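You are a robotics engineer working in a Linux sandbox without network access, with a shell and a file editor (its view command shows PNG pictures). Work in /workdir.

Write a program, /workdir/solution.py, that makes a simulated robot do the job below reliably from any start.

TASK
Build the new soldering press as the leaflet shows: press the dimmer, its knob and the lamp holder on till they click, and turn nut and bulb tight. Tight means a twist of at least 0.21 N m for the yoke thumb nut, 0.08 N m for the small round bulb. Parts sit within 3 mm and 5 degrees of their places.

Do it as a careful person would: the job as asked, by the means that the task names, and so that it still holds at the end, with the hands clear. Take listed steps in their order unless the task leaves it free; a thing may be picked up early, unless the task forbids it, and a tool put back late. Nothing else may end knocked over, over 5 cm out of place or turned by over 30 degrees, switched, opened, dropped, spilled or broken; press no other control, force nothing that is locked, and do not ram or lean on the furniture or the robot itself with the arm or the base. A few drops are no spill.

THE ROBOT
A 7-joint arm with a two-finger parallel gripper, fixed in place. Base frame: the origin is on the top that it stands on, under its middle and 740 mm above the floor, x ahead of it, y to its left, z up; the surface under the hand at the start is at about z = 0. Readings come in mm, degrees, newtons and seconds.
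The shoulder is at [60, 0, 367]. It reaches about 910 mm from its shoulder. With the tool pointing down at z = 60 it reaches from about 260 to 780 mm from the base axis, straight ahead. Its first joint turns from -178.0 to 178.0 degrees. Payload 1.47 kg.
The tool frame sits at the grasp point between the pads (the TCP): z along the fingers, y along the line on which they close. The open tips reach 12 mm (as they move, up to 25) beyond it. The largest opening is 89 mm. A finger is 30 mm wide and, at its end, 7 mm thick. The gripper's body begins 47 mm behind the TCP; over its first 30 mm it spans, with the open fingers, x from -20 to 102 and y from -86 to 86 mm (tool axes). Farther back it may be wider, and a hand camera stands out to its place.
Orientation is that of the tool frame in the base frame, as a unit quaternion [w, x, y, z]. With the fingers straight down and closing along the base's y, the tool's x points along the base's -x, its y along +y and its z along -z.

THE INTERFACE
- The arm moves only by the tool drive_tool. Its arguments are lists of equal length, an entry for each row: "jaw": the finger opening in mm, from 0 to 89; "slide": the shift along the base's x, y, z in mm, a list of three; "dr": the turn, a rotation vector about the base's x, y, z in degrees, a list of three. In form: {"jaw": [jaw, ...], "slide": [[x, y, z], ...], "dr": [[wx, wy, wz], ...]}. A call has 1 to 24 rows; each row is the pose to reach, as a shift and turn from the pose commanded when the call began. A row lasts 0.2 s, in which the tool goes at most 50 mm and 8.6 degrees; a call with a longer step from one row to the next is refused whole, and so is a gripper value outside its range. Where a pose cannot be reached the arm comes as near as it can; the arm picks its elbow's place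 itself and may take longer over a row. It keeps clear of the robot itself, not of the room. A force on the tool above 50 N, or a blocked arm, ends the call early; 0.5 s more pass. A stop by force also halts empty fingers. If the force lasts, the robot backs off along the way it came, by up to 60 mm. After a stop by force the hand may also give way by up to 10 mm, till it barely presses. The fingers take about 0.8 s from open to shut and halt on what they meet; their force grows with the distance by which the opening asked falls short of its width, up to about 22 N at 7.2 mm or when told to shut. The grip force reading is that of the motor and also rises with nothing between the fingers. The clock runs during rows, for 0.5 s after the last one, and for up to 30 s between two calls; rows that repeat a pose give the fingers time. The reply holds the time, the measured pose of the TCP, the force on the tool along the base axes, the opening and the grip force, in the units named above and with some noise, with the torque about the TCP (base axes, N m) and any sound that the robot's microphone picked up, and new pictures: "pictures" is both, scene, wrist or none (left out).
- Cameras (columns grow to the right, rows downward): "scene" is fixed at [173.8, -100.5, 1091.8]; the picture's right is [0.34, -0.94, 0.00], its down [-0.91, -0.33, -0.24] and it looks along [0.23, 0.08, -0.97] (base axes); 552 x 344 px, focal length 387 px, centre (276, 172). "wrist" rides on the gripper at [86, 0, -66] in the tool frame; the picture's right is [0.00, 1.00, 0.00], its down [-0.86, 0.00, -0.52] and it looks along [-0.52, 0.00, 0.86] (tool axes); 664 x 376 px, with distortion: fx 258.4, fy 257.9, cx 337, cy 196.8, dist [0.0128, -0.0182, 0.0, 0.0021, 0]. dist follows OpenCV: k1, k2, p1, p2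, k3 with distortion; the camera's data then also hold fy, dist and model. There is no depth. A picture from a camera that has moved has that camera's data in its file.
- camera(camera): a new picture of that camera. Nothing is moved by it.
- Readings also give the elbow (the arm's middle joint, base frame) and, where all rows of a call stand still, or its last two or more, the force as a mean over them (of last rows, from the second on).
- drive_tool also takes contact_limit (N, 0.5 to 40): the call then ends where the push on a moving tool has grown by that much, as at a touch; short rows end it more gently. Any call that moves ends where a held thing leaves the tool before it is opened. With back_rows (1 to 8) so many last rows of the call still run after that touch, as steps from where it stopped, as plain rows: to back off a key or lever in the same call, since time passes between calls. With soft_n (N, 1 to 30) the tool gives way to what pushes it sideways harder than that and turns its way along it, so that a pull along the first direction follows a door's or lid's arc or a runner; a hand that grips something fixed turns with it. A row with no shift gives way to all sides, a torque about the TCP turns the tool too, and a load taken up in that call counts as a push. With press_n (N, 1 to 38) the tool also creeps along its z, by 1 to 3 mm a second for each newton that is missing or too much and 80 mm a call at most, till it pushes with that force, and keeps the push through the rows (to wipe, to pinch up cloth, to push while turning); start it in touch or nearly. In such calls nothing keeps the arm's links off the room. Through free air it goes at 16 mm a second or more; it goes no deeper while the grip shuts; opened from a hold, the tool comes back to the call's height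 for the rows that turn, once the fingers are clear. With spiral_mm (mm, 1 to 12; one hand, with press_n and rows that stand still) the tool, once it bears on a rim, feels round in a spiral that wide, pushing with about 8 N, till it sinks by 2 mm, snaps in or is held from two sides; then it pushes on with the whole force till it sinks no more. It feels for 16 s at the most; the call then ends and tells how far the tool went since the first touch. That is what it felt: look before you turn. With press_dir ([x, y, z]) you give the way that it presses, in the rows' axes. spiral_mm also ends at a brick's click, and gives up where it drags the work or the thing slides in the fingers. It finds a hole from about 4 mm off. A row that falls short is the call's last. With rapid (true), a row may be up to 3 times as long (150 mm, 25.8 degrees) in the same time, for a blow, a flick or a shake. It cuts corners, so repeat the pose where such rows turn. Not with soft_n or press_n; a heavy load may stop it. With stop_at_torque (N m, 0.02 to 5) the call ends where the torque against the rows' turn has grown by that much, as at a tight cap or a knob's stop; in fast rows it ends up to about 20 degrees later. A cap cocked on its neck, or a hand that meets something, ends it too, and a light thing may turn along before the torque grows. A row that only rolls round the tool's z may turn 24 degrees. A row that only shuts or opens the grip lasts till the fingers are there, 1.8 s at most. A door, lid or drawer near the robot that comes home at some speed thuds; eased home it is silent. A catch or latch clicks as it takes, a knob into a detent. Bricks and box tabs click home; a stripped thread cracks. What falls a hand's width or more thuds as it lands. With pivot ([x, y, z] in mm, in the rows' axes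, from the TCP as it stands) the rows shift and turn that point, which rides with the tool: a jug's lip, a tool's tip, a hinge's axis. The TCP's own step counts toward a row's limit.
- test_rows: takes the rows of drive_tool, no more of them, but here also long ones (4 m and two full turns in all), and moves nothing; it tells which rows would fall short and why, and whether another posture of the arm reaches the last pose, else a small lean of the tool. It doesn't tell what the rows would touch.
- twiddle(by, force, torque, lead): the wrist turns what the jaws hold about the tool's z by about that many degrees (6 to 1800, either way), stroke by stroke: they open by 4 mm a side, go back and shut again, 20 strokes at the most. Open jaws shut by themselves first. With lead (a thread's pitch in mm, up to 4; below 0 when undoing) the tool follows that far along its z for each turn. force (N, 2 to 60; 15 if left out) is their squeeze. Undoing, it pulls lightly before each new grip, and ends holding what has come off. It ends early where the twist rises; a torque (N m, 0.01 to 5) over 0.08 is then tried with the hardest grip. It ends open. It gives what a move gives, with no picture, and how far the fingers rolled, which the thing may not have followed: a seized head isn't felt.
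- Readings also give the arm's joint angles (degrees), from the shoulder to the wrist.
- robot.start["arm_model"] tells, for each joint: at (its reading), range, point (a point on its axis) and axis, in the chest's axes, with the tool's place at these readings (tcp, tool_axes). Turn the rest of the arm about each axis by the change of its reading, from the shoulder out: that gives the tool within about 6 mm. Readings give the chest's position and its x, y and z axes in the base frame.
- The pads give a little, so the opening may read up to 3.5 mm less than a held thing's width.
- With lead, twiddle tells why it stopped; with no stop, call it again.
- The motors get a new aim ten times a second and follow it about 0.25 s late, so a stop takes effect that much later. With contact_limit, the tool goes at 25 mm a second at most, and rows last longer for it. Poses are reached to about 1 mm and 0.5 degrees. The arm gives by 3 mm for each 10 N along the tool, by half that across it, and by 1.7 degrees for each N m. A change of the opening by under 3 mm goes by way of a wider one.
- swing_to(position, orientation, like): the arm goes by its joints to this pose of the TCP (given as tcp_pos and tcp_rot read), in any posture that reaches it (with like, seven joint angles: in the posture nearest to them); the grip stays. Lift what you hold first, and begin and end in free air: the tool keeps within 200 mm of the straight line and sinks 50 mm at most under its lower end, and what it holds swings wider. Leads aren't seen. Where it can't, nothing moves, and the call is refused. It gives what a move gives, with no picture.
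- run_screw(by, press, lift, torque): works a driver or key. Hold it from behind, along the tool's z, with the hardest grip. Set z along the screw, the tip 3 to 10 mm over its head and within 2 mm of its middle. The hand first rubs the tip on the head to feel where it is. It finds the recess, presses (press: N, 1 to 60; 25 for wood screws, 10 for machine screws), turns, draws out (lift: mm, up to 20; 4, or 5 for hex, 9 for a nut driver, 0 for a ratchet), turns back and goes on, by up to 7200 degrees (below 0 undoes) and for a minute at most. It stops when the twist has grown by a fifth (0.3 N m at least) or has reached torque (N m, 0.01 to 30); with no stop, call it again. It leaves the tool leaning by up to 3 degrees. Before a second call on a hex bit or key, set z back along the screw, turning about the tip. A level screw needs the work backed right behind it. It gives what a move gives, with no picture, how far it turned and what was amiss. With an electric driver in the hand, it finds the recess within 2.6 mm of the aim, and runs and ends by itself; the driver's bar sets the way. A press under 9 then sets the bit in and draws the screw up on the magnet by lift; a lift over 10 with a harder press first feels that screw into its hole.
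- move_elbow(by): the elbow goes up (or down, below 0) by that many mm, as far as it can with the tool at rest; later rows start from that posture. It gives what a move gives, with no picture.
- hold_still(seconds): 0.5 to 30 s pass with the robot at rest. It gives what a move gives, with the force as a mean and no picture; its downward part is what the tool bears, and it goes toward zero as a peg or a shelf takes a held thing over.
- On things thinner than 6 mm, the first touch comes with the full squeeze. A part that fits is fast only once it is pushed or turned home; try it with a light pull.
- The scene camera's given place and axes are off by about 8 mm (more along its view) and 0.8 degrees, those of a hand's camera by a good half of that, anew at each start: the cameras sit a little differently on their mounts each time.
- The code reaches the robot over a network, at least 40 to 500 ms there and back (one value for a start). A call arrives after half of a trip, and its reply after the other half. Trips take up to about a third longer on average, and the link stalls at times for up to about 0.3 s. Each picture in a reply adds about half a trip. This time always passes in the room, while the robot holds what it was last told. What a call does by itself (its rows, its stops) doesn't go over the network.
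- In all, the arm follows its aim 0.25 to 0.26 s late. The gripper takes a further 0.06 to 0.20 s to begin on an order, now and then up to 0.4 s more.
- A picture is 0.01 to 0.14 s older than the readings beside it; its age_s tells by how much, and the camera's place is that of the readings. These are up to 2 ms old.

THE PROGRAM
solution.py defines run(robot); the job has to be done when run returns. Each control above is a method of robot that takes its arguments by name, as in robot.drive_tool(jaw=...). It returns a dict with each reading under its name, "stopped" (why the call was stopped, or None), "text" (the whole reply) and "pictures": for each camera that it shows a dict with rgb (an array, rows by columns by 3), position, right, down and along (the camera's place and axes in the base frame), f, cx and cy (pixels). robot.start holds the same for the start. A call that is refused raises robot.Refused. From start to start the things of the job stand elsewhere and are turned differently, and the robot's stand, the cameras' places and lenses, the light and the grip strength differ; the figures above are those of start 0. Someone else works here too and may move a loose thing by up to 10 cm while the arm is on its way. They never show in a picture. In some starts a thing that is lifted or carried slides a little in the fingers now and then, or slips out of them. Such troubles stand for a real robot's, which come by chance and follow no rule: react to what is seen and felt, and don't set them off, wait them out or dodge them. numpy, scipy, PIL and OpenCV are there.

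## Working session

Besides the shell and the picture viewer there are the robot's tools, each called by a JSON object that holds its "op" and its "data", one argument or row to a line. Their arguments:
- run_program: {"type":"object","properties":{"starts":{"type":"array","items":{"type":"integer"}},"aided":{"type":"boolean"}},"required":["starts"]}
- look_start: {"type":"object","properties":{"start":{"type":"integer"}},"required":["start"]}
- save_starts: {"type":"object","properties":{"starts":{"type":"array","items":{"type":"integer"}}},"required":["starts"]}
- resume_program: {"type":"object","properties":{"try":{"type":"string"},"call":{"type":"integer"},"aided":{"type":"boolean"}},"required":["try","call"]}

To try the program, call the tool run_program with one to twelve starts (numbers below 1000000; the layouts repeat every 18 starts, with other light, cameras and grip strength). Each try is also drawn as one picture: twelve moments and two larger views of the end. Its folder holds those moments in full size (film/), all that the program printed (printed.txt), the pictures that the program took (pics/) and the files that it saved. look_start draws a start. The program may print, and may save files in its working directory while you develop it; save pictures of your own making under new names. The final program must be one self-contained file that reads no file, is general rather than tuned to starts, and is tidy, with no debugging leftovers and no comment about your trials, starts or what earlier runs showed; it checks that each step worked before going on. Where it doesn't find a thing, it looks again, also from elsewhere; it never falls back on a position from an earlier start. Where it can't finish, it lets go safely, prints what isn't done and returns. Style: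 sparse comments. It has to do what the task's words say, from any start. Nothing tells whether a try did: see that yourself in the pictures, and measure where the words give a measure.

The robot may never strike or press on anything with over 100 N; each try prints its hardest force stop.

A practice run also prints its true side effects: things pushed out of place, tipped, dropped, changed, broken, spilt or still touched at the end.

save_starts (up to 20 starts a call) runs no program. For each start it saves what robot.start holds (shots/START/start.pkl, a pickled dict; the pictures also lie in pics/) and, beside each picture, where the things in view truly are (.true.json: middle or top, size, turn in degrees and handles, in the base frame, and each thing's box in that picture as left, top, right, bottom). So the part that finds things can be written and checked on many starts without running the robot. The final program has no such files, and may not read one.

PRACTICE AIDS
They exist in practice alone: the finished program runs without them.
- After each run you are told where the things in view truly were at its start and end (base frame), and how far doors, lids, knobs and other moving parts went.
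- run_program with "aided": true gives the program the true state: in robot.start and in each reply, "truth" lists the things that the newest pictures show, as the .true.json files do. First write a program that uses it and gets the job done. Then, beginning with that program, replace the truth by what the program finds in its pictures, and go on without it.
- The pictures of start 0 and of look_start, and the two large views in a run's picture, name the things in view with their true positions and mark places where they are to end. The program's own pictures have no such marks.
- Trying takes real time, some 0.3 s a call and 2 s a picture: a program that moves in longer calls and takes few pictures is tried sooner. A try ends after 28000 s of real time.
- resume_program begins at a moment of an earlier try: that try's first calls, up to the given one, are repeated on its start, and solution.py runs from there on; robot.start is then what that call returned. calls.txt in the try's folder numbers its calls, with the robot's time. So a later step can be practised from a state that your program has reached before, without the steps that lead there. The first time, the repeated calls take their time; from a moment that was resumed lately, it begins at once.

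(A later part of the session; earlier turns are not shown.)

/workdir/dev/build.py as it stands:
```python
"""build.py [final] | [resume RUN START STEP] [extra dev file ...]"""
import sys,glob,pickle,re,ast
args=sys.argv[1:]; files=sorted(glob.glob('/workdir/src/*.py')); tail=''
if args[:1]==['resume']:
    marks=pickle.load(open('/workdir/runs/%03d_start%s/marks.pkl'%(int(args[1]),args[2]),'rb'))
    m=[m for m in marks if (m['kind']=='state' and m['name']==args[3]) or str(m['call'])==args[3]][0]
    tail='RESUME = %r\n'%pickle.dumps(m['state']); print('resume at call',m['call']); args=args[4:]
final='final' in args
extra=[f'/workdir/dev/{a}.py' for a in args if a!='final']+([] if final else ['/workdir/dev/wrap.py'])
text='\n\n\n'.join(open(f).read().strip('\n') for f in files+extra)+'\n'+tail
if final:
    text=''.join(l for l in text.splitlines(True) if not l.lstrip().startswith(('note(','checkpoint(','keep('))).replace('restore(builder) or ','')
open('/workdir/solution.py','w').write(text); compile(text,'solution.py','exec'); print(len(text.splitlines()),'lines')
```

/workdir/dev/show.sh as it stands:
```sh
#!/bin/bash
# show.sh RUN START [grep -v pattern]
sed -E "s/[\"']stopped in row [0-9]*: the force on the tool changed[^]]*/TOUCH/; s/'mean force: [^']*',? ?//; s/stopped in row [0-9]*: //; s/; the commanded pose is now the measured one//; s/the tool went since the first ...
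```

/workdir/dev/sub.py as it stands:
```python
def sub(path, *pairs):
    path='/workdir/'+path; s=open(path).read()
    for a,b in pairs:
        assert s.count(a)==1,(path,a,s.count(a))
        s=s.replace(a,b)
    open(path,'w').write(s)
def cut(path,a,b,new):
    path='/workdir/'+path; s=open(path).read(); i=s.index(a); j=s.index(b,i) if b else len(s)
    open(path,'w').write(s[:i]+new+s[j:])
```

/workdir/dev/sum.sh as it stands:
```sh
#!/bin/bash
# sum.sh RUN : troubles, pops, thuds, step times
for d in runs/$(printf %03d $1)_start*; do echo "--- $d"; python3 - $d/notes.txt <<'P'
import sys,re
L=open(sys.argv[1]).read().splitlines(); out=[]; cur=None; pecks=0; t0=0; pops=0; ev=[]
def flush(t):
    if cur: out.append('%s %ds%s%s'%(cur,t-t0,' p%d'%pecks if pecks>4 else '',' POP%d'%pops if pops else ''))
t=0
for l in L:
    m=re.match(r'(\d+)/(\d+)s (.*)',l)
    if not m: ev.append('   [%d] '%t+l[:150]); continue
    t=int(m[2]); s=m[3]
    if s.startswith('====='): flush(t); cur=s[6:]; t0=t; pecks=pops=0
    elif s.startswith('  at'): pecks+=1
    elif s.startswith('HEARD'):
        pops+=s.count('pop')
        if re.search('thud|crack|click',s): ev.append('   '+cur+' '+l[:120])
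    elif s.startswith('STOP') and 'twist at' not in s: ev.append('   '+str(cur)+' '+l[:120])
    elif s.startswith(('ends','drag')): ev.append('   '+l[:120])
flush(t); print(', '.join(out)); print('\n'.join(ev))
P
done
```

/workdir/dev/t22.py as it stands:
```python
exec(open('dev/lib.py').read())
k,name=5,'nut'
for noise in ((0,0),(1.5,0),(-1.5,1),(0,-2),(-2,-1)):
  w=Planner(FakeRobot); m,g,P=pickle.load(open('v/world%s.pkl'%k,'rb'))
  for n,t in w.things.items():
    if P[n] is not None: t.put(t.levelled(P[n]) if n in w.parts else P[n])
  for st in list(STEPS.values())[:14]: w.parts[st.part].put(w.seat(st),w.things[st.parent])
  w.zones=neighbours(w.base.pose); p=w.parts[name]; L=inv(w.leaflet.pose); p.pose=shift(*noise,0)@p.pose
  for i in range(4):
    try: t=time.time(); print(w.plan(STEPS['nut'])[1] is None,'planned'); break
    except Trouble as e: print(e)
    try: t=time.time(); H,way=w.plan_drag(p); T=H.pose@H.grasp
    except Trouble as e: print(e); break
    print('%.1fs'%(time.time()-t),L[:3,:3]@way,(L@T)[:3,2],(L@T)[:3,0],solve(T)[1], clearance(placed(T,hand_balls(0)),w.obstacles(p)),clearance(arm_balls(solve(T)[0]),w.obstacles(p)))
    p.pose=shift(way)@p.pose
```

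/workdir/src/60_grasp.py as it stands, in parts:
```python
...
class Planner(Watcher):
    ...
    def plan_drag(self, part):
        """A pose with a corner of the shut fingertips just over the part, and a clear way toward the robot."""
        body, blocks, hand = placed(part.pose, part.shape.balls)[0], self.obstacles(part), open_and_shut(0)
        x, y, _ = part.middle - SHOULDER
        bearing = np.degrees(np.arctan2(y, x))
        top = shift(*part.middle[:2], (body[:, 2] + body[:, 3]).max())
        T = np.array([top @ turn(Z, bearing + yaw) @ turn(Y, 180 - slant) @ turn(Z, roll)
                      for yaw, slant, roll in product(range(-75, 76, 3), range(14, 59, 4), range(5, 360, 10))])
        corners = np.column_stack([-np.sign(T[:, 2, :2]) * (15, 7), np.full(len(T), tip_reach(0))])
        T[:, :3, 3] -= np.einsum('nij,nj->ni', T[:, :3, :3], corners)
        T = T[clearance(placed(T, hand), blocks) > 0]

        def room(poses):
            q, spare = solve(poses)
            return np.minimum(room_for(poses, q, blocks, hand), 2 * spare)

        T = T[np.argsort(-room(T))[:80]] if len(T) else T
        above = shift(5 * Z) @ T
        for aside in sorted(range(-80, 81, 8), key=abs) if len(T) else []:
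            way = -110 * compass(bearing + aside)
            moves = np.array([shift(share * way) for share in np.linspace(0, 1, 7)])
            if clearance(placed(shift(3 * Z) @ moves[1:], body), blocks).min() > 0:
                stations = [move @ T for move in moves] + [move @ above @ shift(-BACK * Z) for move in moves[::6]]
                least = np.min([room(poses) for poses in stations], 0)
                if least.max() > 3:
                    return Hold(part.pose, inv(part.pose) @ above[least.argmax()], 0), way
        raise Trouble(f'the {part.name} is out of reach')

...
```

{"op": "run_program", "data": {
  "starts": [5,23,41,59]
}}

```text
start 5: the program ran to its end; ended at 267 s after 151 calls; force stops 0; side effects: none; picture: runs/031_start5/film.png
truly, at the start (base frame, mm): pegged anvil middle [424.0, -354.0, 19.0], turned -21.0 degrees; plug nest middle [498.0, -405.0, 6.0], turned -51.0 degrees; guide rod middle [350.0, 76.0, 103.0], turned -51.0 degrees; nylon spacer middle [253.0, -2.0, 43.0], turned -51.0 degrees; return spring middle [299.0, 35.0, 50.0], turned -51.0 degrees; guide rod middle [385.0, 32.0, 103.0], turned -51.0 degrees; nylon spacer middle [288.0, -46.0, 43.0], turned -51.0 degrees; return spring middle [334.0, -8.0, 50.0], turned -51.0 degrees; pine carriage middle [533.0, -6.0, 17.0], turned -41.0 degrees; top yoke middle [618.0, -111.0, 6.0], turned -43.0 degrees; heat guard middle [649.0, -372.0, 16.0], turned -114.0 degrees; press iron middle [426.0, 101.0, 138.0], turned -51.0 degrees; yoke thumb nut middle [845.0, -33.0, 8.0], turned 114.0 degrees; dimmer unit middle [582.0, -301.0, 16.0], turned -34.0 degrees; heat knob middle [550.0, -443.0, 9.0], turned -76.0 degrees; plug-in lamp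 holder middle [708.0, -211.0, 21.0], turned 35.0 degrees
truly, at the end (base frame, mm): pegged anvil middle [424.0, -354.0, 19.0], turned -21.0 degrees; plug nest middle [498.0, -405.0, 6.0], turned -51.0 degrees; guide rod middle [350.0, 76.0, 103.0], turned -51.0 degrees; nylon spacer middle [253.0, -2.0, 43.0], turned -51.0 degrees; return spring middle [299.0, 35.0, 50.0], turned -51.0 degrees; guide rod middle [385.0, 32.0, 103.0], turned -51.0 degrees; nylon spacer middle [288.0, -46.0, 43.0], turned -51.0 degrees; return spring middle [334.0, -8.0, 50.0], turned -51.0 degrees; pine carriage middle [533.0, -6.0, 17.0], turned -41.0 degrees; top yoke middle [618.0, -111.0, 6.0], turned -43.0 degrees; heat guard middle [649.0, -372.0, 16.0], turned -114.0 degrees; press iron middle [426.0, 101.0, 138.0], turned -51.0 degrees; yoke thumb nut middle [269.0, -339.0, 8.0], turned -170.0 degrees; dimmer unit middle [582.0, -301.0, 16.0], turned -34.0 degrees; heat knob middle [550.0, -443.0, 9.0], turned -76.0 degrees; plug-in lamp holder middle [708.0, -211.0, 21.0], turned 35.0 degrees
wall 275 cpu 91 calls 152
, right rod, left spacer, right spacer, left spring, right spring, carriage, yoke, nut, guard, iron

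start 23: the program ran to its end; ended at 249 s after 124 calls; force stops 0; side effects: none; picture: runs/031_start23/film.png
truly, at the start (base frame, mm): pegged anvil middle [424.0, -354.0, 19.0], turned -21.0 degrees; plug nest middle [498.0, -405.0, 6.0], turned -51.0 degrees; guide rod middle [350.0, 76.0, 103.0], turned -51.0 degrees; nylon spacer middle [253.0, -2.0, 43.0], turned -51.0 degrees; return spring middle [299.0, 35.0, 50.0], turned -51.0 degrees; guide rod middle [385.0, 32.0, 103.0], turned -51.0 degrees; nylon spacer middle [288.0, -46.0, 43.0], turned -51.0 degrees; return spring middle [334.0, -8.0, 50.0], turned -51.0 degrees; pine carriage middle [533.0, -6.0, 17.0], turned -41.0 degrees; top yoke middle [618.0, -111.0, 6.0], turned -43.0 degrees; heat guard middle [649.0, -372.0, 16.0], turned -114.0 degrees; press iron middle [426.0, 101.0, 138.0], turned -51.0 degrees; yoke thumb nut middle [845.0, -33.0, 8.0], turned 114.0 degrees; dimmer unit middle [582.0, -301.0, 16.0], turned -34.0 degrees; heat knob middle [550.0, -443.0, 9.0], turned -76.0 degrees; plug-in lamp holder middle [708.0, -211.0, 21.0], turned 35.0 degrees
truly, at the end (base frame, mm): pegged anvil middle [424.0, -354.0, 19.0], turned -21.0 degrees; plug nest middle [498.0, -405.0, 6.0], turned -51.0 degrees; guide rod middle [350.0, 76.0, 103.0], turned -51.0 degrees; nylon spacer middle [253.0, -2.0, 43.0], turned -51.0 degrees; return spring middle [299.0, 35.0, 50.0], turned -51.0 degrees; guide rod middle [385.0, 32.0, 103.0], turned -51.0 degrees; nylon spacer middle [288.0, -46.0, 43.0], turned -51.0 degrees; return spring middle [334.0, -8.0, 50.0], turned -51.0 degrees; pine carriage middle [533.0, -6.0, 17.0], turned -41.0 degrees; top yoke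 middle [618.0, -111.0, 6.0], turned -43.0 degrees; heat guard middle [649.0, -372.0, 16.0], turned -114.0 degrees; press iron middle [426.0, 101.0, 138.0], turned -51.0 degrees; yoke thumb nut middle [270.0, -341.0, 8.0], turned 131.0 degrees; dimmer unit middle [582.0, -301.0, 16.0], turned -34.0 degrees; heat knob middle [550.0, -443.0, 9.0], turned -76.0 degrees; plug-in lamp holder middle [708.0, -211.0, 21.0], turned 35.0 degrees
wall 239 cpu 73 calls 125
, right rod, left spacer, right spacer, left spring, right spring, carriage, yoke, nut, guard, iron

start 41: the program ran to its end; ended at 254 s after 116 calls; force stops 0; side effects: none; picture: runs/031_start41/film.png
truly, at the start (base frame, mm): pegged anvil middle [424.0, -354.0, 19.0], turned -21.0 degrees; plug nest middle [498.0, -405.0, 6.0], turned -51.0 degrees; guide rod middle [350.0, 76.0, 103.0], turned -51.0 degrees; nylon spacer middle [253.0, -2.0, 43.0], turned -51.0 degrees; return spring middle [299.0, 35.0, 50.0], turned -51.0 degrees; guide rod middle [385.0, 32.0, 103.0], turned -51.0 degrees; nylon spacer middle [288.0, -46.0, 43.0], turned -51.0 degrees; return spring middle [334.0, -8.0, 50.0], turned -51.0 degrees; pine carriage middle [533.0, -6.0, 17.0], turned -41.0 degrees; top yoke middle [618.0, -111.0, 6.0], turned -43.0 degrees; heat guard middle [649.0, -372.0, 16.0], turned -114.0 degrees; press iron middle [426.0, 101.0, 138.0], turned -51.0 degrees; yoke thumb nut middle [845.0, -33.0, 8.0], turned 114.0 degrees; dimmer unit middle [582.0, -301.0, 16.0], turned -34.0 degrees; heat knob middle [550.0, -443.0, 9.0], turned -76.0 degrees; plug-in lamp holder middle [708.0, -211.0, 21.0], turned 35.0 degrees
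truly, at the end (base frame, mm): pegged anvil middle [424.0, -354.0, 19.0], turned -21.0 degrees; plug nest middle [498.0, -405.0, 6.0], turned -51.0 degrees; guide rod middle [350.0, 76.0, 103.0], turned -51.0 degrees; nylon spacer middle [253.0, -2.0, 43.0], turned -51.0 degrees; return spring middle [299.0, 35.0, 50.0], turned -51.0 degrees; guide rod middle [385.0, 32.0, 103.0], turned -51.0 degrees; nylon spacer middle [288.0, -46.0, 43.0], turned -51.0 degrees; return spring middle [334.0, -8.0, 50.0], turned -51.0 degrees; pine carriage middle [533.0, -6.0, 17.0], turned -41.0 degrees; top yoke middle [604.0, -84.0, 6.0], turned -44.0 degrees; heat guard middle [649.0, -372.0, 16.0], turned -114.0 degrees; press iron middle [426.0, 101.0, 138.0], turned -51.0 degrees; yoke thumb nut middle [269.0, -339.0, 8.0], turned 126.0 degrees; dimmer unit middle [582.0, -301.0, 16.0], turned -34.0 degrees; heat knob middle [550.0, -443.0, 9.0], turned -76.0 degrees; plug-in lamp holder middle [708.0, -211.0, 21.0], turned 35.0 degrees
wall 238 cpu 80 calls 117
, right rod, left spacer, right spacer, left spring, right spring, carriage, yoke, nut, guard, iron

start 59: the program ran to its end; ended at 267 s after 140 calls; force stops 0; side effects: none; picture: runs/031_start59/film.png
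truly, at the start (base frame, mm): pegged anvil middle [424.0, -354.0, 19.0], turned -21.0 degrees; plug nest middle [498.0, -405.0, 6.0], turned -51.0 degrees; guide rod middle [350.0, 76.0, 103.0], turned -51.0 degrees; nylon spacer middle [253.0, -2.0, 43.0], turned -51.0 degrees; return spring middle [299.0, 35.0, 50.0], turned -51.0 degrees; guide rod middle [385.0, 32.0, 103.0], turned -51.0 degrees; nylon spacer middle [288.0, -46.0, 43.0], turned -51.0 degrees; return spring middle [334.0, -8.0, 50.0], turned -51.0 degrees; pine carriage middle [533.0, -6.0, 17.0], turned -41.0 degrees; top yoke middle [618.0, -111.0, 6.0], turned -43.0 degrees; heat guard middle [649.0, -372.0, 16.0], turned -114.0 degrees; press iron middle [426.0, 101.0, 138.0], turned -51.0 degrees; yoke thumb nut middle [845.0, -33.0, 8.0], turned 114.0 degrees; dimmer unit middle [582.0, -301.0, 16.0], turned -34.0 degrees; heat knob middle [550.0, -443.0, 9.0], turned -76.0 degrees; plug-in lamp holder middle [708.0, -211.0, 21.0], turned 35.0 degrees
truly, at the end (base frame, mm): pegged anvil middle [424.0, -354.0, 19.0], turned -21.0 degrees; plug nest middle [498.0, -405.0, 6.0], turned -51.0 degrees; guide rod middle [350.0, 76.0, 103.0], turned -51.0 degrees; nylon spacer middle [253.0, -2.0, 43.0], turned -51.0 degrees; return spring middle [299.0, 35.0, 50.0], turned -51.0 degrees; guide rod middle [385.0, 32.0, 103.0], turned -51.0 degrees; nylon spacer middle [288.0, -46.0, 43.0], turned -51.0 degrees; return spring middle [334.0, -8.0, 50.0], turned -51.0 degrees; pine carriage middle [533.0, -6.0, 17.0], turned -41.0 degrees; top yoke middle [618.0, -111.0, 6.0], turned -43.0 degrees; heat guard middle [649.0, -372.0, 16.0], turned -114.0 degrees; press iron middle [426.0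, 101.0, 138.0], turned -51.0 degrees; yoke thumb nut middle [743.0, -85.0, 8.0], turned 113.0 degrees; dimmer unit middle [582.0, -301.0, 16.0], turned -34.0 degrees; heat knob middle [550.0, -443.0, 9.0], turned -76.0 degrees; plug-in lamp holder middle [708.0, -211.0, 21.0], turned 35.0 degrees
wall 276 cpu 99 calls 141
, right rod, left spacer, right spacer, left spring, right spring, carriage, yoke, nut, guard, iron
```

```bash
cd /workdir; for s in 5 23 41 59; do echo "--- $s"; bash dev/show.sh 31 $s; done
```

```text
--- 5
22/23s found anvil 0.91 nest 0.91 dimmer 0.95 knob 0.97 holder 0.71 bulb 0.97 carriage 1.05 yoke 1.08 nut 0.76 guard 0.95
33/66s ===== nut
41/80s close nut 2 score 0.74 support 0.54 n 177 (0.8 3.5) [1.0 0.9]
41/80s nut at [845.1 -34.1 0.9] [-0.0 0.0 10.0]
44/99s before nut score 0.65 support 0.51 n 76 (0.7 0.5) (1.1 0.8)
50/107s drag [-95.7 -54.2 -0.0] [1.1 0.1 -7.4] [-0.1 0.2 0.7]
51/112s dragged [-94.5 -53.0 -7.8] [0.9 1.9 2.3]
60/122s close nut 2 score 0.85 support 0.61 n 172 (2.0 1.5) [1.0 -0.0]
60/122s nut at [750.9 -86.2 -0.0] [-0.0 0.0 10.0]
64/137s before nut score 0.91 support 0.68 n 82 (0.6 0.4) (0.2 0.5)
70/145s drag [-83.2 -72.0 -0.0] [0.3 0.0 -6.4] [0.1 0.0 0.9]
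71/150s dragged [-83.0 -72.0 -22.2] [0.9 1.4 4.2]
78/158s close nut 2 score 0.02 support 0.02 n 158 (11.0 0.2) [1.0 0.1]
87/167s found nut 0.80
93/176s close nut 2 score 0.82 support 0.60 n 162 (1.7 3.1) [1.0 -0.2]
93/176s nut at [749.0 -87.7 -0.2] [0.0 0.0 10.0]
97/192s before nut score 0.80 support 0.59 n 81 (0.5 0.4) (0.2 0.5)
101/198s drag [-72.5 -82.7 -0.0] [0.1 0.4 -6.6] [-0.1 0.5 0.3]
102/204s dragged [-71.7 -82.4 -6.0] [0.7 1.8 2.8]
109/212s close nut 2 score 0.31 support 0.09 n 176 (5.7 0.9) [1.0 -0.2]
118/221s found nut 0.95
126/234s close nut 2 score 1.05 support 0.71 n 176 (0.7 0.5) [1.0 -0.1]
126/234s nut at [685.1 -158.3 -0.1] [0.0 0.0 10.0]
126/234s plan nut slant 0 hold 1.5 take 1.6 ahead 0.2  [0.0 0.0 27.4]
132/243s before nut score 1.06 support 0.77 n 89 (0.6 0.9) (0.2 1.3)
138/250s closed 29.5 29.8 27.9 [0.3 -0.2 -0.3]
139/250s held nut 0.76 [0.1 -0.1 0.1]
144/257s in hand nut n 71 0.42 [-0.2 0.0 0.0] 0.2 0.43 [-0.3 0.0 0.1] 0.2 0.49 [-0.2 0.0 -0.3] 1.9 
144/257s held nut 0.43 [-0.3 0.0 0.1]
Not done: anvil, nest, dimmer, knob, holder, bulb, left rod, right rod, left spacer, right spacer, left spring, right spring, carriage, yoke, nut, guard, iron
--- 23
22/30s found anvil 0.94 nest 0.94 dimmer 1.00 knob 1.03 holder 0.80 bulb 0.96 carriage 1.18 yoke 1.19 nut 0.79 guard 0.94
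33/77s ===== nut
41/93s close nut 2 score 0.87 support 0.64 n 178 (1.2 4.0) [1.0 0.3]
41/93s nut at [845.0 -33.0 0.3] [-0.0 0.0 10.0]
45/114s before nut score 0.81 support 0.60 n 66 (0.6 0.5) (0.2 0.5)
52/124s drag [-95.7 -54.3 -0.0] [0.3 0.3 -8.5] [0.6 0.7 0.4]
53/130s dragged [-94.5 -53.3 -9.4] [1.6 0.4 3.6]
62/141s close nut 2 score 0.88 support 0.65 n 160 (1.3 1.8) [1.0 0.2]
62/141s nut at [750.5 -87.0 0.2] [-0.0 0.0 10.0]
65/158s before nut score 0.87 support 0.61 n 76 (0.4 0.5) (0.1 1.0)
78/175s drag [-99.8 -46.2 -0.0] [0.2 -0.3 -7.0] [1.1 -0.5 0.1]
79/180s dragged [-98.3 -46.0 -22.6] [1.8 1.8 4.5]
87/193s close nut 2 score 0.08 support 0.08 n 145 (4.9 2.9) [1.0 -2.7]
96/205s found nut 0.93
103/216s close nut 2 score 0.85 support 0.58 n 174 (0.7 2.3) [1.0 -0.2]
103/216s nut at [736.1 -93.2 -0.2] [0.0 0.0 10.0]
103/216s plan nut slant 0 hold 2.5 take 1.3 ahead 0.2  [0.0 0.0 31.4]
108/224s before nut score 0.69 support 0.59 n 88 (0.8 0.4) (0.4 0.2)
111/230s closed 29.4 29.8 28.2 [-0.4 0.1 0.5]
112/230s held nut 0.64 [-0.1 0.1 -0.0]
117/238s in hand nut n 69 0.59 [-0.2 0.0 0.1] 0.2 0.60 [-0.2 0.0 0.2] 0.2 0.61 [-0.1 0.0 -0.1] 1.2 
117/238s held nut 0.60 [-0.2 0.0 0.2]
Not done: anvil, nest, dimmer, knob, holder, bulb, left rod, right rod, left spacer, right spacer, left spring, right spring, carriage, yoke, nut, guard, iron
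--- 41
25/50s found anvil 0.91 nest 0.91 dimmer 0.98 knob 1.00 holder 0.74 bulb 0.95 carriage 1.07 yoke 1.14 nut 0.79 guard 0.93
36/95s ===== nut
44/111s close nut 2 score 0.81 support 0.60 n 179 (0.7 0.6) [1.0 0.0]
44/111s nut at [845.8 -32.7 0.0] [-0.0 0.0 10.0]
48/130s before nut score 0.82 support 0.57 n 67 (0.5 0.2) (0.4 0.7)
52/138s drag [-95.6 -54.4 -0.0] [-0.3 0.1 -8.1] [-0.8 0.5 1.1]
53/143s dragged [-95.7 -53.6 -8.6] [1.7 0.7 2.6]
62/154s close nut 2 score 0.85 support 0.64 n 157 (1.4 2.2) [1.0 0.2]
62/154s nut at [751.2 -87.3 0.2] [0.0 0.0 10.0]
65/170s before nut score 0.82 support 0.59 n 76 (0.7 0.3) (0.1 1.0)
69/178s drag [-99.9 -46.1 -0.0] [-0.7 -0.3 -7.1] [-0.1 -0.1 0.7]
70/184s dragged [-98.4 -45.9 -22.9] [2.2 0.8 5.1]
78/196s close nut 2 score 0.04 support 0.04 n 174 (6.3 0.4) [1.0 -1.2]
87/208s found nut 0.93
94/220s close nut 2 score 0.95 support 0.65 n 176 (0.5 0.5) [1.0 0.0]
94/220s nut at [734.9 -95.3 0.0] [0.0 -0.0 10.0]
94/220s plan nut slant 0 hold 1.5 take 1.6 ahead 0.2  [0.0 0.0 27.4]
99/228s before nut score 0.68 support 0.61 n 88 (1.2 0.6) (0.5 0.4)
103/235s closed 29.6 29.8 27.4 [-0.1 -0.1 0.2]
104/235s held nut 0.68 [-0.1 -0.1 0.0]
109/243s in hand nut n 71 0.58 [-0.3 0.0 -0.0] 0.1 0.59 [-0.3 0.0 0.0] 0.1 0.61 [-0.2 0.0 -0.3] 1.7 
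109/243s held nut 0.59 [-0.3 0.0 0.0]
Not done: anvil, nest, dimmer, knob, holder, bulb, left rod, right rod, left spacer, right spacer, left spring, right spring, carriage, yoke, nut, guard, iron
--- 59
22/24s found anvil 1.00 nest 0.97 dimmer 1.04 knob 1.06 holder 0.84 bulb 1.00 carriage 1.18 yoke 1.20 nut 0.82 guard 0.98
33/67s ===== nut
41/81s close nut 2 score 0.82 support 0.65 n 178 (0.8 2.9) [1.0 -0.2]
41/81s nut at [845.2 -33.5 -0.2] [0.0 0.0 10.0]
45/99s before nut score 0.78 support 0.66 n 68 (0.7 0.2) (0.6 0.1)
49/106s drag [-95.7 -54.3 -0.0] [-0.3 0.4 -7.9] [-1.2 0.1 0.4]
50/110s dragged [-95.8 -53.4 -8.6] [0.7 -0.4 1.9]
59/120s close nut 2 score 0.84 support 0.65 n 171 (1.0 1.4) [1.0 -0.4]
59/120s nut at [750.4 -86.9 -0.4] [-0.0 0.0 10.0]
63/137s before nut score 0.97 support 0.73 n 81 (0.7 0.3) (0.1 0.8)
67/143s drag [-83.2 -71.9 -0.0] [-0.4 0.1 -6.2] [-0.6 0.2 0.4]
68/148s dragged [-82.8 -71.8 -22.1] [0.8 1.0 3.4]
75/156s close nut 2 score 0.04 support 0.04 n 176 (5.2 0.3) [1.0 -1.6]
84/167s found nut 0.83
91/176s close nut 2 score 0.88 support 0.69 n 172 (0.3 1.3) [1.0 -0.3]
91/176s nut at [748.5 -88.0 -0.3] [-0.0 0.0 10.0]
95/192s before nut score 0.98 support 0.76 n 81 (0.8 0.4) (0.1 0.8)
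102/201s drag [-83.4 -71.8 -0.0] [0.6 -0.8 -6.1] [-0.4 0.3 0.4]
103/206s dragged [-81.9 -71.7 -22.1] [2.5 2.2 3.8]
110/214s close nut 2 score 0.03 support 0.03 n 176 (3.0 0.5) [1.0 0.9]
119/223s found nut 0.80
126/232s close nut 2 score 0.85 support 0.65 n 160 (0.8 1.5) [1.0 -0.4]
126/232s nut at [742.9 -84.6 -0.4] [-0.0 0.0 10.0]
130/250s before nut score 0.86 support 0.65 n 81 (0.5 0.5) (0.3 0.9)
134/256s drag [-72.3 -82.9 -0.0] [0.8 0.2 -6.4] [0.1 0.0 -0.8]
135/261s dragged [-72.1 -82.9 -22.4] [1.1 1.6 3.4]
Not done: anvil, nest, dimmer, knob, holder, bulb, left rod, right rod, left spacer, right spacer, left spring, right spring, carriage, yoke, nut, guard, iron
```

```bash
cd /workdir; cat > /tmp/p.py <<'E'
exec(open('/workdir/dev/sub.py').read())
sub('src/60_grasp.py',('''        corners = np.column_stack([-np.sign(T[:, 2, :2])''','''        T = T[np.abs(T[:, 2, :3]).min(1) > 0.38]
        corners = np.column_stack([-np.sign(T[:, 2, :2])'''),('range(14, 59, 4), range(5, 360, 10)','range(34, 67, 4), range(5, 360, 10)'))
E
python /tmp/p.py; python dev/t22.py; python dev/build.py
```

```text
no grasp fits the nut
3.2s [   8.71 -109.65   -0.  ] [-0.09  0.71 -0.69] [0.76 0.5  0.41] [6.38] [9.73] [19.12]
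True planned
no grasp fits the nut
3.5s [   8.72 -109.65   -0.  ] [-0.09  0.71 -0.69] [0.76 0.5  0.41] [4.56] [9.9] [17.9]
True planned
no grasp fits the nut
3.1s [   8.84 -109.64   -0.  ] [-0.1   0.71 -0.69] [0.76 0.5  0.41] [8.05] [8.79] [20.29]
True planned
no grasp fits the nut
3.1s [   8.43 -109.68   -0.  ] [-0.09  0.71 -0.69] [0.76 0.5  0.41] [6.28] [11.42] [18.83]
True planned
no grasp fits the nut
2.3s [   8.56 -109.67   -0.  ] [-0.09  0.71 -0.69] [0.76 0.5  0.41] [8.48] [10.46] [20.34]
True planned
2253 lines
```

{"op": "run_program", "data": {
  "starts": [77,19,22,24,26,27]
}}

```text
start 77: the program ran to its end; ended at 1502 s after 880 calls; force stops 0; side effects: none; picture: runs/032_start77/film.png
truly, at the start (base frame, mm): pegged anvil middle [424.0, -354.0, 19.0], turned -21.0 degrees; plug nest middle [498.0, -405.0, 6.0], turned -51.0 degrees; guide rod middle [350.0, 76.0, 103.0], turned -51.0 degrees; nylon spacer middle [253.0, -2.0, 43.0], turned -51.0 degrees; return spring middle [299.0, 35.0, 50.0], turned -51.0 degrees; guide rod middle [385.0, 32.0, 103.0], turned -51.0 degrees; nylon spacer middle [288.0, -46.0, 43.0], turned -51.0 degrees; return spring middle [334.0, -8.0, 50.0], turned -51.0 degrees; pine carriage middle [533.0, -6.0, 17.0], turned -41.0 degrees; top yoke middle [618.0, -111.0, 6.0], turned -43.0 degrees; heat guard middle [649.0, -372.0, 16.0], turned -114.0 degrees; press iron middle [426.0, 101.0, 138.0], turned -51.0 degrees; yoke thumb nut middle [845.0, -33.0, 8.0], turned 114.0 degrees; dimmer unit middle [582.0, -301.0, 16.0], turned -34.0 degrees; heat knob middle [550.0, -443.0, 9.0], turned -76.0 degrees; plug-in lamp holder middle [708.0, -211.0, 21.0], turned 35.0 degrees
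truly, at the end (base frame, mm): pegged anvil middle [436.0, -196.0, 39.0], turned 127.0 degrees; plug nest middle [436.0, -197.0, 56.0], turned -53.0 degrees; guide rod middle [450.0, -132.0, 119.0], turned -11.0 degrees; nylon spacer middle [450.0, -133.0, 69.0], turned -159.0 degrees; return spring middle [449.0, -133.0, 102.0], turned -143.0 degrees; guide rod middle [499.0, -200.0, 119.0], turned -83.0 degrees; nylon spacer middle [500.0, -200.0, 69.0], turned -97.0 degrees; return spring middle [500.0, -200.0, 102.0], turned -157.0 degrees; pine carriage middle [452.0, -183.0, 138.0], turned -54.0 degrees; top yoke middle [493.0, -152.0, 206.0], turned -56.0 degrees; heat guard middle [435.0, -196.0, 151.0], turned 21.0 degrees; press iron middle [435.0, -196.0, 175.0], turned -174.0 degrees; yoke thumb nut middle [511.0, -139.0, 220.0], turned -49.0 degrees; dimmer unit middle [390.0, -130.0, 36.0], turned -53.0 degrees; heat knob middle [381.0, -137.0, 49.0], turned 53.0 degrees; plug-in lamp holder middle [486.0, -261.0, 43.0], turned 117.0 degrees
wall 1285 cpu 143 calls 881
4
876/1496s seated? nest score 0.80 support 0.59 n 314 [-0.8 -0.1 0.7] tilt 0.5
The press is built.

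start 19: the program ran to its end; ended at 1375 s after 838 calls; force stops 0; side effects: none; picture: runs/032_start19/film.png
truly, at the start (base frame, mm): pegged anvil middle [423.0, 245.0, 19.0], turned -123.0 degrees; plug nest middle [221.0, 64.0, 6.0], turned -156.0 degrees; guide rod middle [748.0, 254.0, 103.0], turned -131.0 degrees; nylon spacer middle [653.0, 336.0, 43.0], turned -131.0 degrees; return spring middle [699.0, 297.0, 50.0], turned -131.0 degrees; guide rod middle [712.0, 212.0, 103.0], turned -131.0 degrees; nylon spacer middle [617.0, 293.0, 43.0], turned -131.0 degrees; return spring middle [662.0, 254.0, 50.0], turned -131.0 degrees; pine carriage middle [681.0, 67.0, 17.0], turned -134.0 degrees; top yoke middle [584.0, -34.0, 6.0], turned -131.0 degrees; heat guard middle [243.0, -37.0, 16.0], turned -137.0 degrees; press iron middle [787.0, 184.0, 138.0], turned -131.0 degrees; yoke thumb nut middle [368.0, 196.0, 8.0], turned -32.0 degrees; dimmer unit middle [315.0, 156.0, 16.0], turned 24.0 degrees; heat knob middle [471.0, -59.0, 9.0], turned -144.0 degrees; plug-in lamp holder middle [562.0, -114.0, 21.0], turned 159.0 degrees
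truly, at the end (base frame, mm): pegged anvil middle [487.0, 156.0, 39.0], turned 45.0 degrees; plug nest middle [487.0, 156.0, 56.0], turned -136.0 degrees; guide rod middle [552.0, 152.0, 119.0], turned -31.0 degrees; nylon spacer middle [551.0, 152.0, 69.0], turned -165.0 degrees; return spring middle [551.0, 151.0, 102.0], turned -165.0 degrees; guide rod middle [491.0, 93.0, 119.0], turned 59.0 degrees; nylon spacer middle [492.0, 92.0, 69.0], turned -15.0 degrees; return spring middle [492.0, 92.0, 102.0], turned -45.0 degrees; pine carriage middle [502.0, 143.0, 138.0], turned -136.0 degrees; top yoke middle [538.0, 106.0, 206.0], turned -138.0 degrees; heat guard middle [488.0, 158.0, 151.0], turned -91.0 degrees; press iron middle [488.0, 159.0, 175.0], turned 164.0 degrees; yoke thumb nut middle [553.0, 90.0, 220.0], turned -116.0 degrees; dimmer unit middle [545.0, 211.0, 36.0], turned -135.0 degrees; heat knob middle [537.0, 219.0, 49.0], turned -159.0 degrees; plug-in lamp holder middle [429.0, 98.0, 43.0], turned -21.0 degrees
wall 1132 cpu 146 calls 839
7
835/1370s seated? nest score 0.67 support 0.51 n 307 [-0.1 -0.2 0.8] tilt 1.4
The press is built.

start 22: the program ran to its end; ended at 1433 s after 774 calls; force stops 0; side effects: none; picture: runs/032_start22/film.png
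truly, at the start (base frame, mm): pegged anvil middle [54.0, -653.0, 19.0], turned -169.0 degrees; plug nest middle [256.0, -552.0, 6.0], turned -149.0 degrees; guide rod middle [331.0, -104.0, 103.0], turned -83.0 degrees; nylon spacer middle [207.0, -120.0, 43.0], turned -83.0 degrees; return spring middle [266.0, -112.0, 50.0], turned -83.0 degrees; guide rod middle [338.0, -159.0, 103.0], turned -83.0 degrees; nylon spacer middle [214.0, -175.0, 43.0], turned -83.0 degrees; return spring middle [273.0, -168.0, 50.0], turned -83.0 degrees; pine carriage middle [390.0, -320.0, 17.0], turned -139.0 degrees; top yoke middle [20.0, -396.0, 6.0], turned 0.0 degrees; heat guard middle [192.0, -675.0, 16.0], turned 174.0 degrees; press iron middle [408.0, -122.0, 138.0], turned -83.0 degrees; yoke thumb nut middle [346.0, -462.0, 8.0], turned -19.0 degrees; dimmer unit middle [174.0, -567.0, 16.0], turned -49.0 degrees; heat knob middle [366.0, -515.0, 9.0], turned -62.0 degrees; plug-in lamp holder middle [110.0, -481.0, 21.0], turned -91.0 degrees
truly, at the end (base frame, mm): pegged anvil middle [184.0, -395.0, 39.0], turned 90.0 degrees; plug nest middle [183.0, -396.0, 56.0], turned -89.0 degrees; guide rod middle [233.0, -352.0, 119.0], turned -45.0 degrees; guide rod middle [232.0, -436.0, 119.0], turned -60.0 degrees; nylon spacer middle [233.0, -437.0, 69.0], turned -75.0 degrees; return spring middle [232.0, -437.0, 102.0], turned 151.0 degrees; pine carriage middle [205.0, -394.0, 139.0], turned -91.0 degrees; top yoke middle [256.0, -394.0, 206.0], turned -92.0 degrees; heat guard middle [185.0, -394.0, 151.0], turned -51.0 degrees; press iron middle [185.0, -395.0, 175.0], turned 134.0 degrees; yoke thumb nut middle [277.0, -395.0, 220.0], turned -10.0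 degrees; dimmer unit middle [186.0, -315.0, 36.0], turned -90.0 degrees; heat knob middle [175.0, -315.0, 49.0], turned -153.0 degrees; plug-in lamp holder middle [184.0, -477.0, 43.0], turned 149.0 degrees; small round bulb middle [184.0, -477.0, 80.0], turned 77.0 degrees; new press base middle [220.0, -395.0, 115.0], turned -90.0 degrees
wall 1139 cpu 111 calls 775

771/1429s seated? nest score 0.78 support 0.65 n 263 [-0.2 -0.3 -0.5] tilt 0.2
The press is built.

start 24: the program ran to its end; ended at 1673 s after 848 calls; force stops 0; side effects: none; picture: runs/032_start24/film.png
truly, at the start (base frame, mm): pegged anvil middle [55.0, -341.0, 19.0], turned 35.0 degrees; plug nest middle [231.0, -196.0, 6.0], turned 175.0 degrees; guide rod middle [338.0, -57.0, 103.0], turned -84.0 degrees; nylon spacer middle [214.0, -70.0, 43.0], turned -84.0 degrees; return spring middle [274.0, -64.0, 50.0], turned -84.0 degrees; guide rod middle [344.0, -113.0, 103.0], turned -84.0 degrees; nylon spacer middle [220.0, -126.0, 43.0], turned -84.0 degrees; return spring middle [279.0, -120.0, 50.0], turned -84.0 degrees; pine carriage middle [393.0, -265.0, 17.0], turned -107.0 degrees; top yoke middle [382.0, -472.0, 6.0], turned -169.0 degrees; heat guard middle [182.0, -500.0, 16.0], turned -67.0 degrees; press iron middle [416.0, -77.0, 138.0], turned -84.0 degrees; yoke thumb nut middle [70.0, -517.0, 8.0], turned -26.0 degrees; dimmer unit middle [23.0, -616.0, 16.0], turned -56.0 degrees; heat knob middle [496.0, -660.0, 9.0], turned 173.0 degrees; plug-in lamp holder middle [269.0, -643.0, 18.0], turned -7.0 degrees
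truly, at the end (base frame, mm): pegged anvil middle [185.0, -345.0, 39.0], turned 90.0 degrees; plug nest middle [184.0, -344.0, 56.0], turned 90.0 degrees; guide rod middle [233.0, -303.0, 119.0], turned -46.0 degrees; nylon spacer middle [232.0, -303.0, 69.0], turned 164.0 degrees; guide rod middle [231.0, -387.0, 119.0], turned -106.0 degrees; nylon spacer middle [232.0, -387.0, 69.0], turned -75.0 degrees; return spring middle [232.0, -387.0, 102.0], turned 120.0 degrees; pine carriage middle [204.0, -344.0, 139.0], turned -91.0 degrees; top yoke middle [256.0, -345.0, 206.0], turned -93.0 degrees; heat guard middle [185.0, -344.0, 151.0], turned -159.0 degrees; press iron middle [185.0, -343.0, 175.0], turned 59.0 degrees; yoke thumb nut middle [277.0, -345.0, 220.0], turned -4.0 degrees; dimmer unit middle [186.0, -265.0, 36.0], turned -90.0 degrees; heat knob middle [175.0, -265.0, 49.0], turned -87.0 degrees; plug-in lamp holder middle [184.0, -427.0, 43.0], turned -52.0 degrees; small round bulb middle [184.0, -427.0, 80.0], turned 40.0 degrees
wall 1250 cpu 125 calls 849
.5
844/1664s seated? nest score 0.63 support 0.45 n 315 [1.2 -0.8 0.2] tilt 0.9
The press is built.

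start 26: the program ran to its end; ended at 1447 s after 927 calls; force stops 0; side effects: none; picture: runs/032_start26/film.png
truly, at the start (base frame, mm): pegged anvil middle [58.0, 343.0, 19.0], turned -24.0 degrees; plug nest middle [137.0, 430.0, 6.0], turned -57.0 degrees; guide rod middle [381.0, 634.0, 103.0], turned -99.0 degrees; nylon spacer middle [257.0, 654.0, 43.0], turned -99.0 degrees; return spring middle [317.0, 644.0, 50.0], turned -99.0 degrees; guide rod middle [372.0, 579.0, 103.0], turned -99.0 degrees; nylon spacer middle [249.0, 598.0, 43.0], turned -99.0 degrees; return spring middle [308.0, 589.0, 50.0], turned -99.0 degrees; pine carriage middle [462.0, 443.0, 17.0], turned -86.0 degrees; top yoke middle [419.0, 306.0, 6.0], turned -100.0 degrees; heat guard middle [132.0, 260.0, 16.0], turned 4.0 degrees; press iron middle [451.0, 595.0, 138.0], turned -99.0 degrees; yoke thumb nut middle [349.0, 190.0, 8.0], turned -38.0 degrees; dimmer unit middle [480.0, 193.0, 16.0], turned -139.0 degrees; heat knob middle [167.0, 162.0, 9.0], turned 93.0 degrees; plug-in lamp holder middle [433.0, 28.0, 21.0], turned -161.0 degrees
truly, at the end (base frame, mm): pegged anvil middle [234.0, 355.0, 39.0], turned 91.0 degrees; plug nest middle [235.0, 356.0, 56.0], turned -89.0 degrees; guide rod middle [282.0, 398.0, 119.0], turned 121.0 degrees; nylon spacer middle [282.0, 397.0, 69.0], turned -150.0 degrees; return spring middle [281.0, 397.0, 102.0], turned -135.0 degrees; guide rod middle [281.0, 314.0, 119.0], turned 43.0 degrees; nylon spacer middle [282.0, 313.0, 69.0], turned 30.0 degrees; pine carriage middle [253.0, 356.0, 138.0], turned -90.0 degrees; top yoke middle [305.0, 357.0, 206.0], turned -92.0 degrees; heat guard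 middle [232.0, 356.0, 151.0], turned -79.0 degrees; press iron middle [232.0, 356.0, 175.0], turned 30.0 degrees; yoke thumb nut middle [327.0, 355.0, 220.0], turned 47.0 degrees; dimmer unit middle [236.0, 435.0, 36.0], turned -90.0 degrees; heat knob middle [225.0, 435.0, 49.0], turned -162.0 degrees; plug-in lamp holder middle [234.0, 273.0, 43.0], turned -117.0 degrees; small round bulb middle [234.0, 273.0, 80.0], turned 139.0 degrees
wall 1241 cpu 149 calls 928
.6
924/1444s seated? nest score 0.61 support 0.46 n 286 [0.2 -0.8 0.1] tilt 1.0
The press is built.

start 27: the program ran to its end; ended at 1711 s after 964 calls; force stops 0; side effects: none; picture: runs/032_start27/film.png
truly, at the start (base frame, mm): pegged anvil middle [772.0, -105.0, 19.0], turned -35.0 degrees; plug nest middle [696.0, -200.0, 6.0], turned -27.0 degrees; guide rod middle [373.0, 149.0, 103.0], turned -41.0 degrees; nylon spacer middle [292.0, 55.0, 43.0], turned -41.0 degrees; return spring middle [331.0, 100.0, 50.0], turned -41.0 degrees; guide rod middle [416.0, 113.0, 103.0], turned -41.0 degrees; nylon spacer middle [334.0, 18.0, 43.0], turned -41.0 degrees; return spring middle [373.0, 64.0, 50.0], turned -41.0 degrees; pine carriage middle [575.0, 80.0, 17.0], turned -48.0 degrees; top yoke middle [659.0, -75.0, 6.0], turned 128.0 degrees; heat guard middle [534.0, -448.0, 16.0], turned 151.0 degrees; press iron middle [443.0, 188.0, 138.0], turned -41.0 degrees; yoke thumb nut middle [619.0, -253.0, 8.0], turned 119.0 degrees; dimmer unit middle [406.0, -270.0, 16.0], turned -57.0 degrees; heat knob middle [688.0, 11.0, 9.0], turned -76.0 degrees; plug-in lamp holder middle [582.0, -16.0, 18.0], turned 80.0 degrees
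truly, at the end (base frame, mm): pegged anvil middle [480.0, -149.0, 39.0], turned -45.0 degrees; plug nest middle [479.0, -149.0, 56.0], turned -45.0 degrees; guide rod middle [483.0, -84.0, 119.0], turned 15.0 degrees; return spring middle [483.0, -85.0, 102.0], turned -133.0 degrees; guide rod middle [542.0, -144.0, 119.0], turned -60.0 degrees; nylon spacer middle [543.0, -144.0, 69.0], turned -119.0 degrees; return spring middle [543.0, -144.0, 102.0], turned -149.0 degrees; pine carriage middle [493.0, -134.0, 138.0], turned -45.0 degrees; top yoke middle [529.0, -97.0, 206.0], turned -47.0 degrees; heat guard middle [479.0, -148.0, 151.0], turned -150.0 degrees; press iron middle [479.0, -149.0, 175.0], turned 74.0 degrees; yoke thumb nut middle [545.0, -83.0, 220.0], turned -143.0 degrees; dimmer unit middle [424.0, -91.0, 36.0], turned -45.0 degrees; heat knob middle [416.0, -99.0, 49.0], turned 58.0 degrees; plug-in lamp holder middle [538.0, -206.0, 43.0], turned -75.0 degrees; small round bulb middle [538.0, -206.0, 80.0], turned 31.0 degrees
wall 1400 cpu 139 calls 965
0.9
960/1703s seated? nest score 0.69 support 0.53 n 246 [0.0 0.1 0.6] tilt 0.2
The press is built.
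```

```bash
cd /workdir; bash dev/sum.sh 32
```

```text
--- runs/032_start19
anvil 40s, nest 50s, dimmer 41s, knob 49s, holder 54s, bulb 243s POP2, left rod 68s, right rod 53s, left spacer 52s, right spacer 66s, left spring 59s, right spring 51s, carriage 52s, yoke 44s, nut 227s, guard 83s, iron 72s
   bulb 261/382s STOP stopped in row 3: the held thing left the tool; the commanded pose is now the measured one
   [1370] The press is built.
--- runs/032_start22
anvil 47s, nest 51s, dimmer 60s, knob 64s, holder 60s, bulb 224s, left rod 59s, right rod 53s, left spacer 64s, right spacer 59s, left spring 62s, right spring 61s, carriage 62s, yoke 55s, nut 223s, guard 55s, iron 102s
   [1429] The press is built.
--- runs/032_start24
anvil 46s, nest 50s, dimmer 94s, knob 70s, holder 113s, bulb 229s, left rod 71s, right rod 58s, left spacer 71s, right spacer 76s, left spring 100s p9, right spring 75s, carriage 75s, yoke 55s, nut 242s, guard 60s, iron 81s
   bulb 362/646s STOP stopped in row 3: the held thing left the tool; the commanded pose is now the measured one
   [1664] The press is built.
--- runs/032_start26
anvil 68s p7, nest 42s, dimmer 42s, knob 64s p7, holder 67s, bulb 200s, left rod 54s, right rod 44s, left spacer 75s p9, right spacer 64s, left spring 25s, left spring 56s, right spring 62s, carriage 74s p5, yoke 39s, yoke 59s, nut 224s, guard 42s, iron 81s
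   [799] left spring: the left spring is no longer there
   yoke 731/1020s HEARD thud in drive_tool
   yoke 731/1020s STOP stopped in row 11: the held thing left the tool; the commanded pose is now the measured on
   [1020] yoke: the yoke slipped out of the fingers
   [1444] The press is built.
--- runs/032_start27
anvil 70s, nest 60s, dimmer 65s, knob 71s, holder 108s, bulb 206s, left rod 70s, right rod 64s, left spacer 79s p5, right spacer 64s, left spring 69s, right spring 71s, carriage 74s, yoke 55s, nut 258s p5, guard 65s, iron 102s, yoke 56s, yoke 30s
   [1642] yoke: the yoke does not come free
   [1703] The press is built.
--- runs/032_start77
anvil 76s, nest 46s, dimmer 52s, knob 70s, holder 46s, bulb 185s, left rod 60s, right rod 50s, left spacer 66s, right spacer 77s, left spring 74s, right spring 60s, carriage 67s, yoke 45s, nut 291s, guard 58s, iron 95s
   bulb 320/470s STOP stopped in row 3: the held thing left the tool; the commanded pose is now the measured one
   704/1072s drag [-77.0 -78.6 -0.0] [-0.1 -0.1 -8.3] [0.3 -0.4 -0.3]
   705/1077s dragged [-70.8 -76.2 -5.9] [-0.7 0.3 1.2]
   [1496] The press is built.
```

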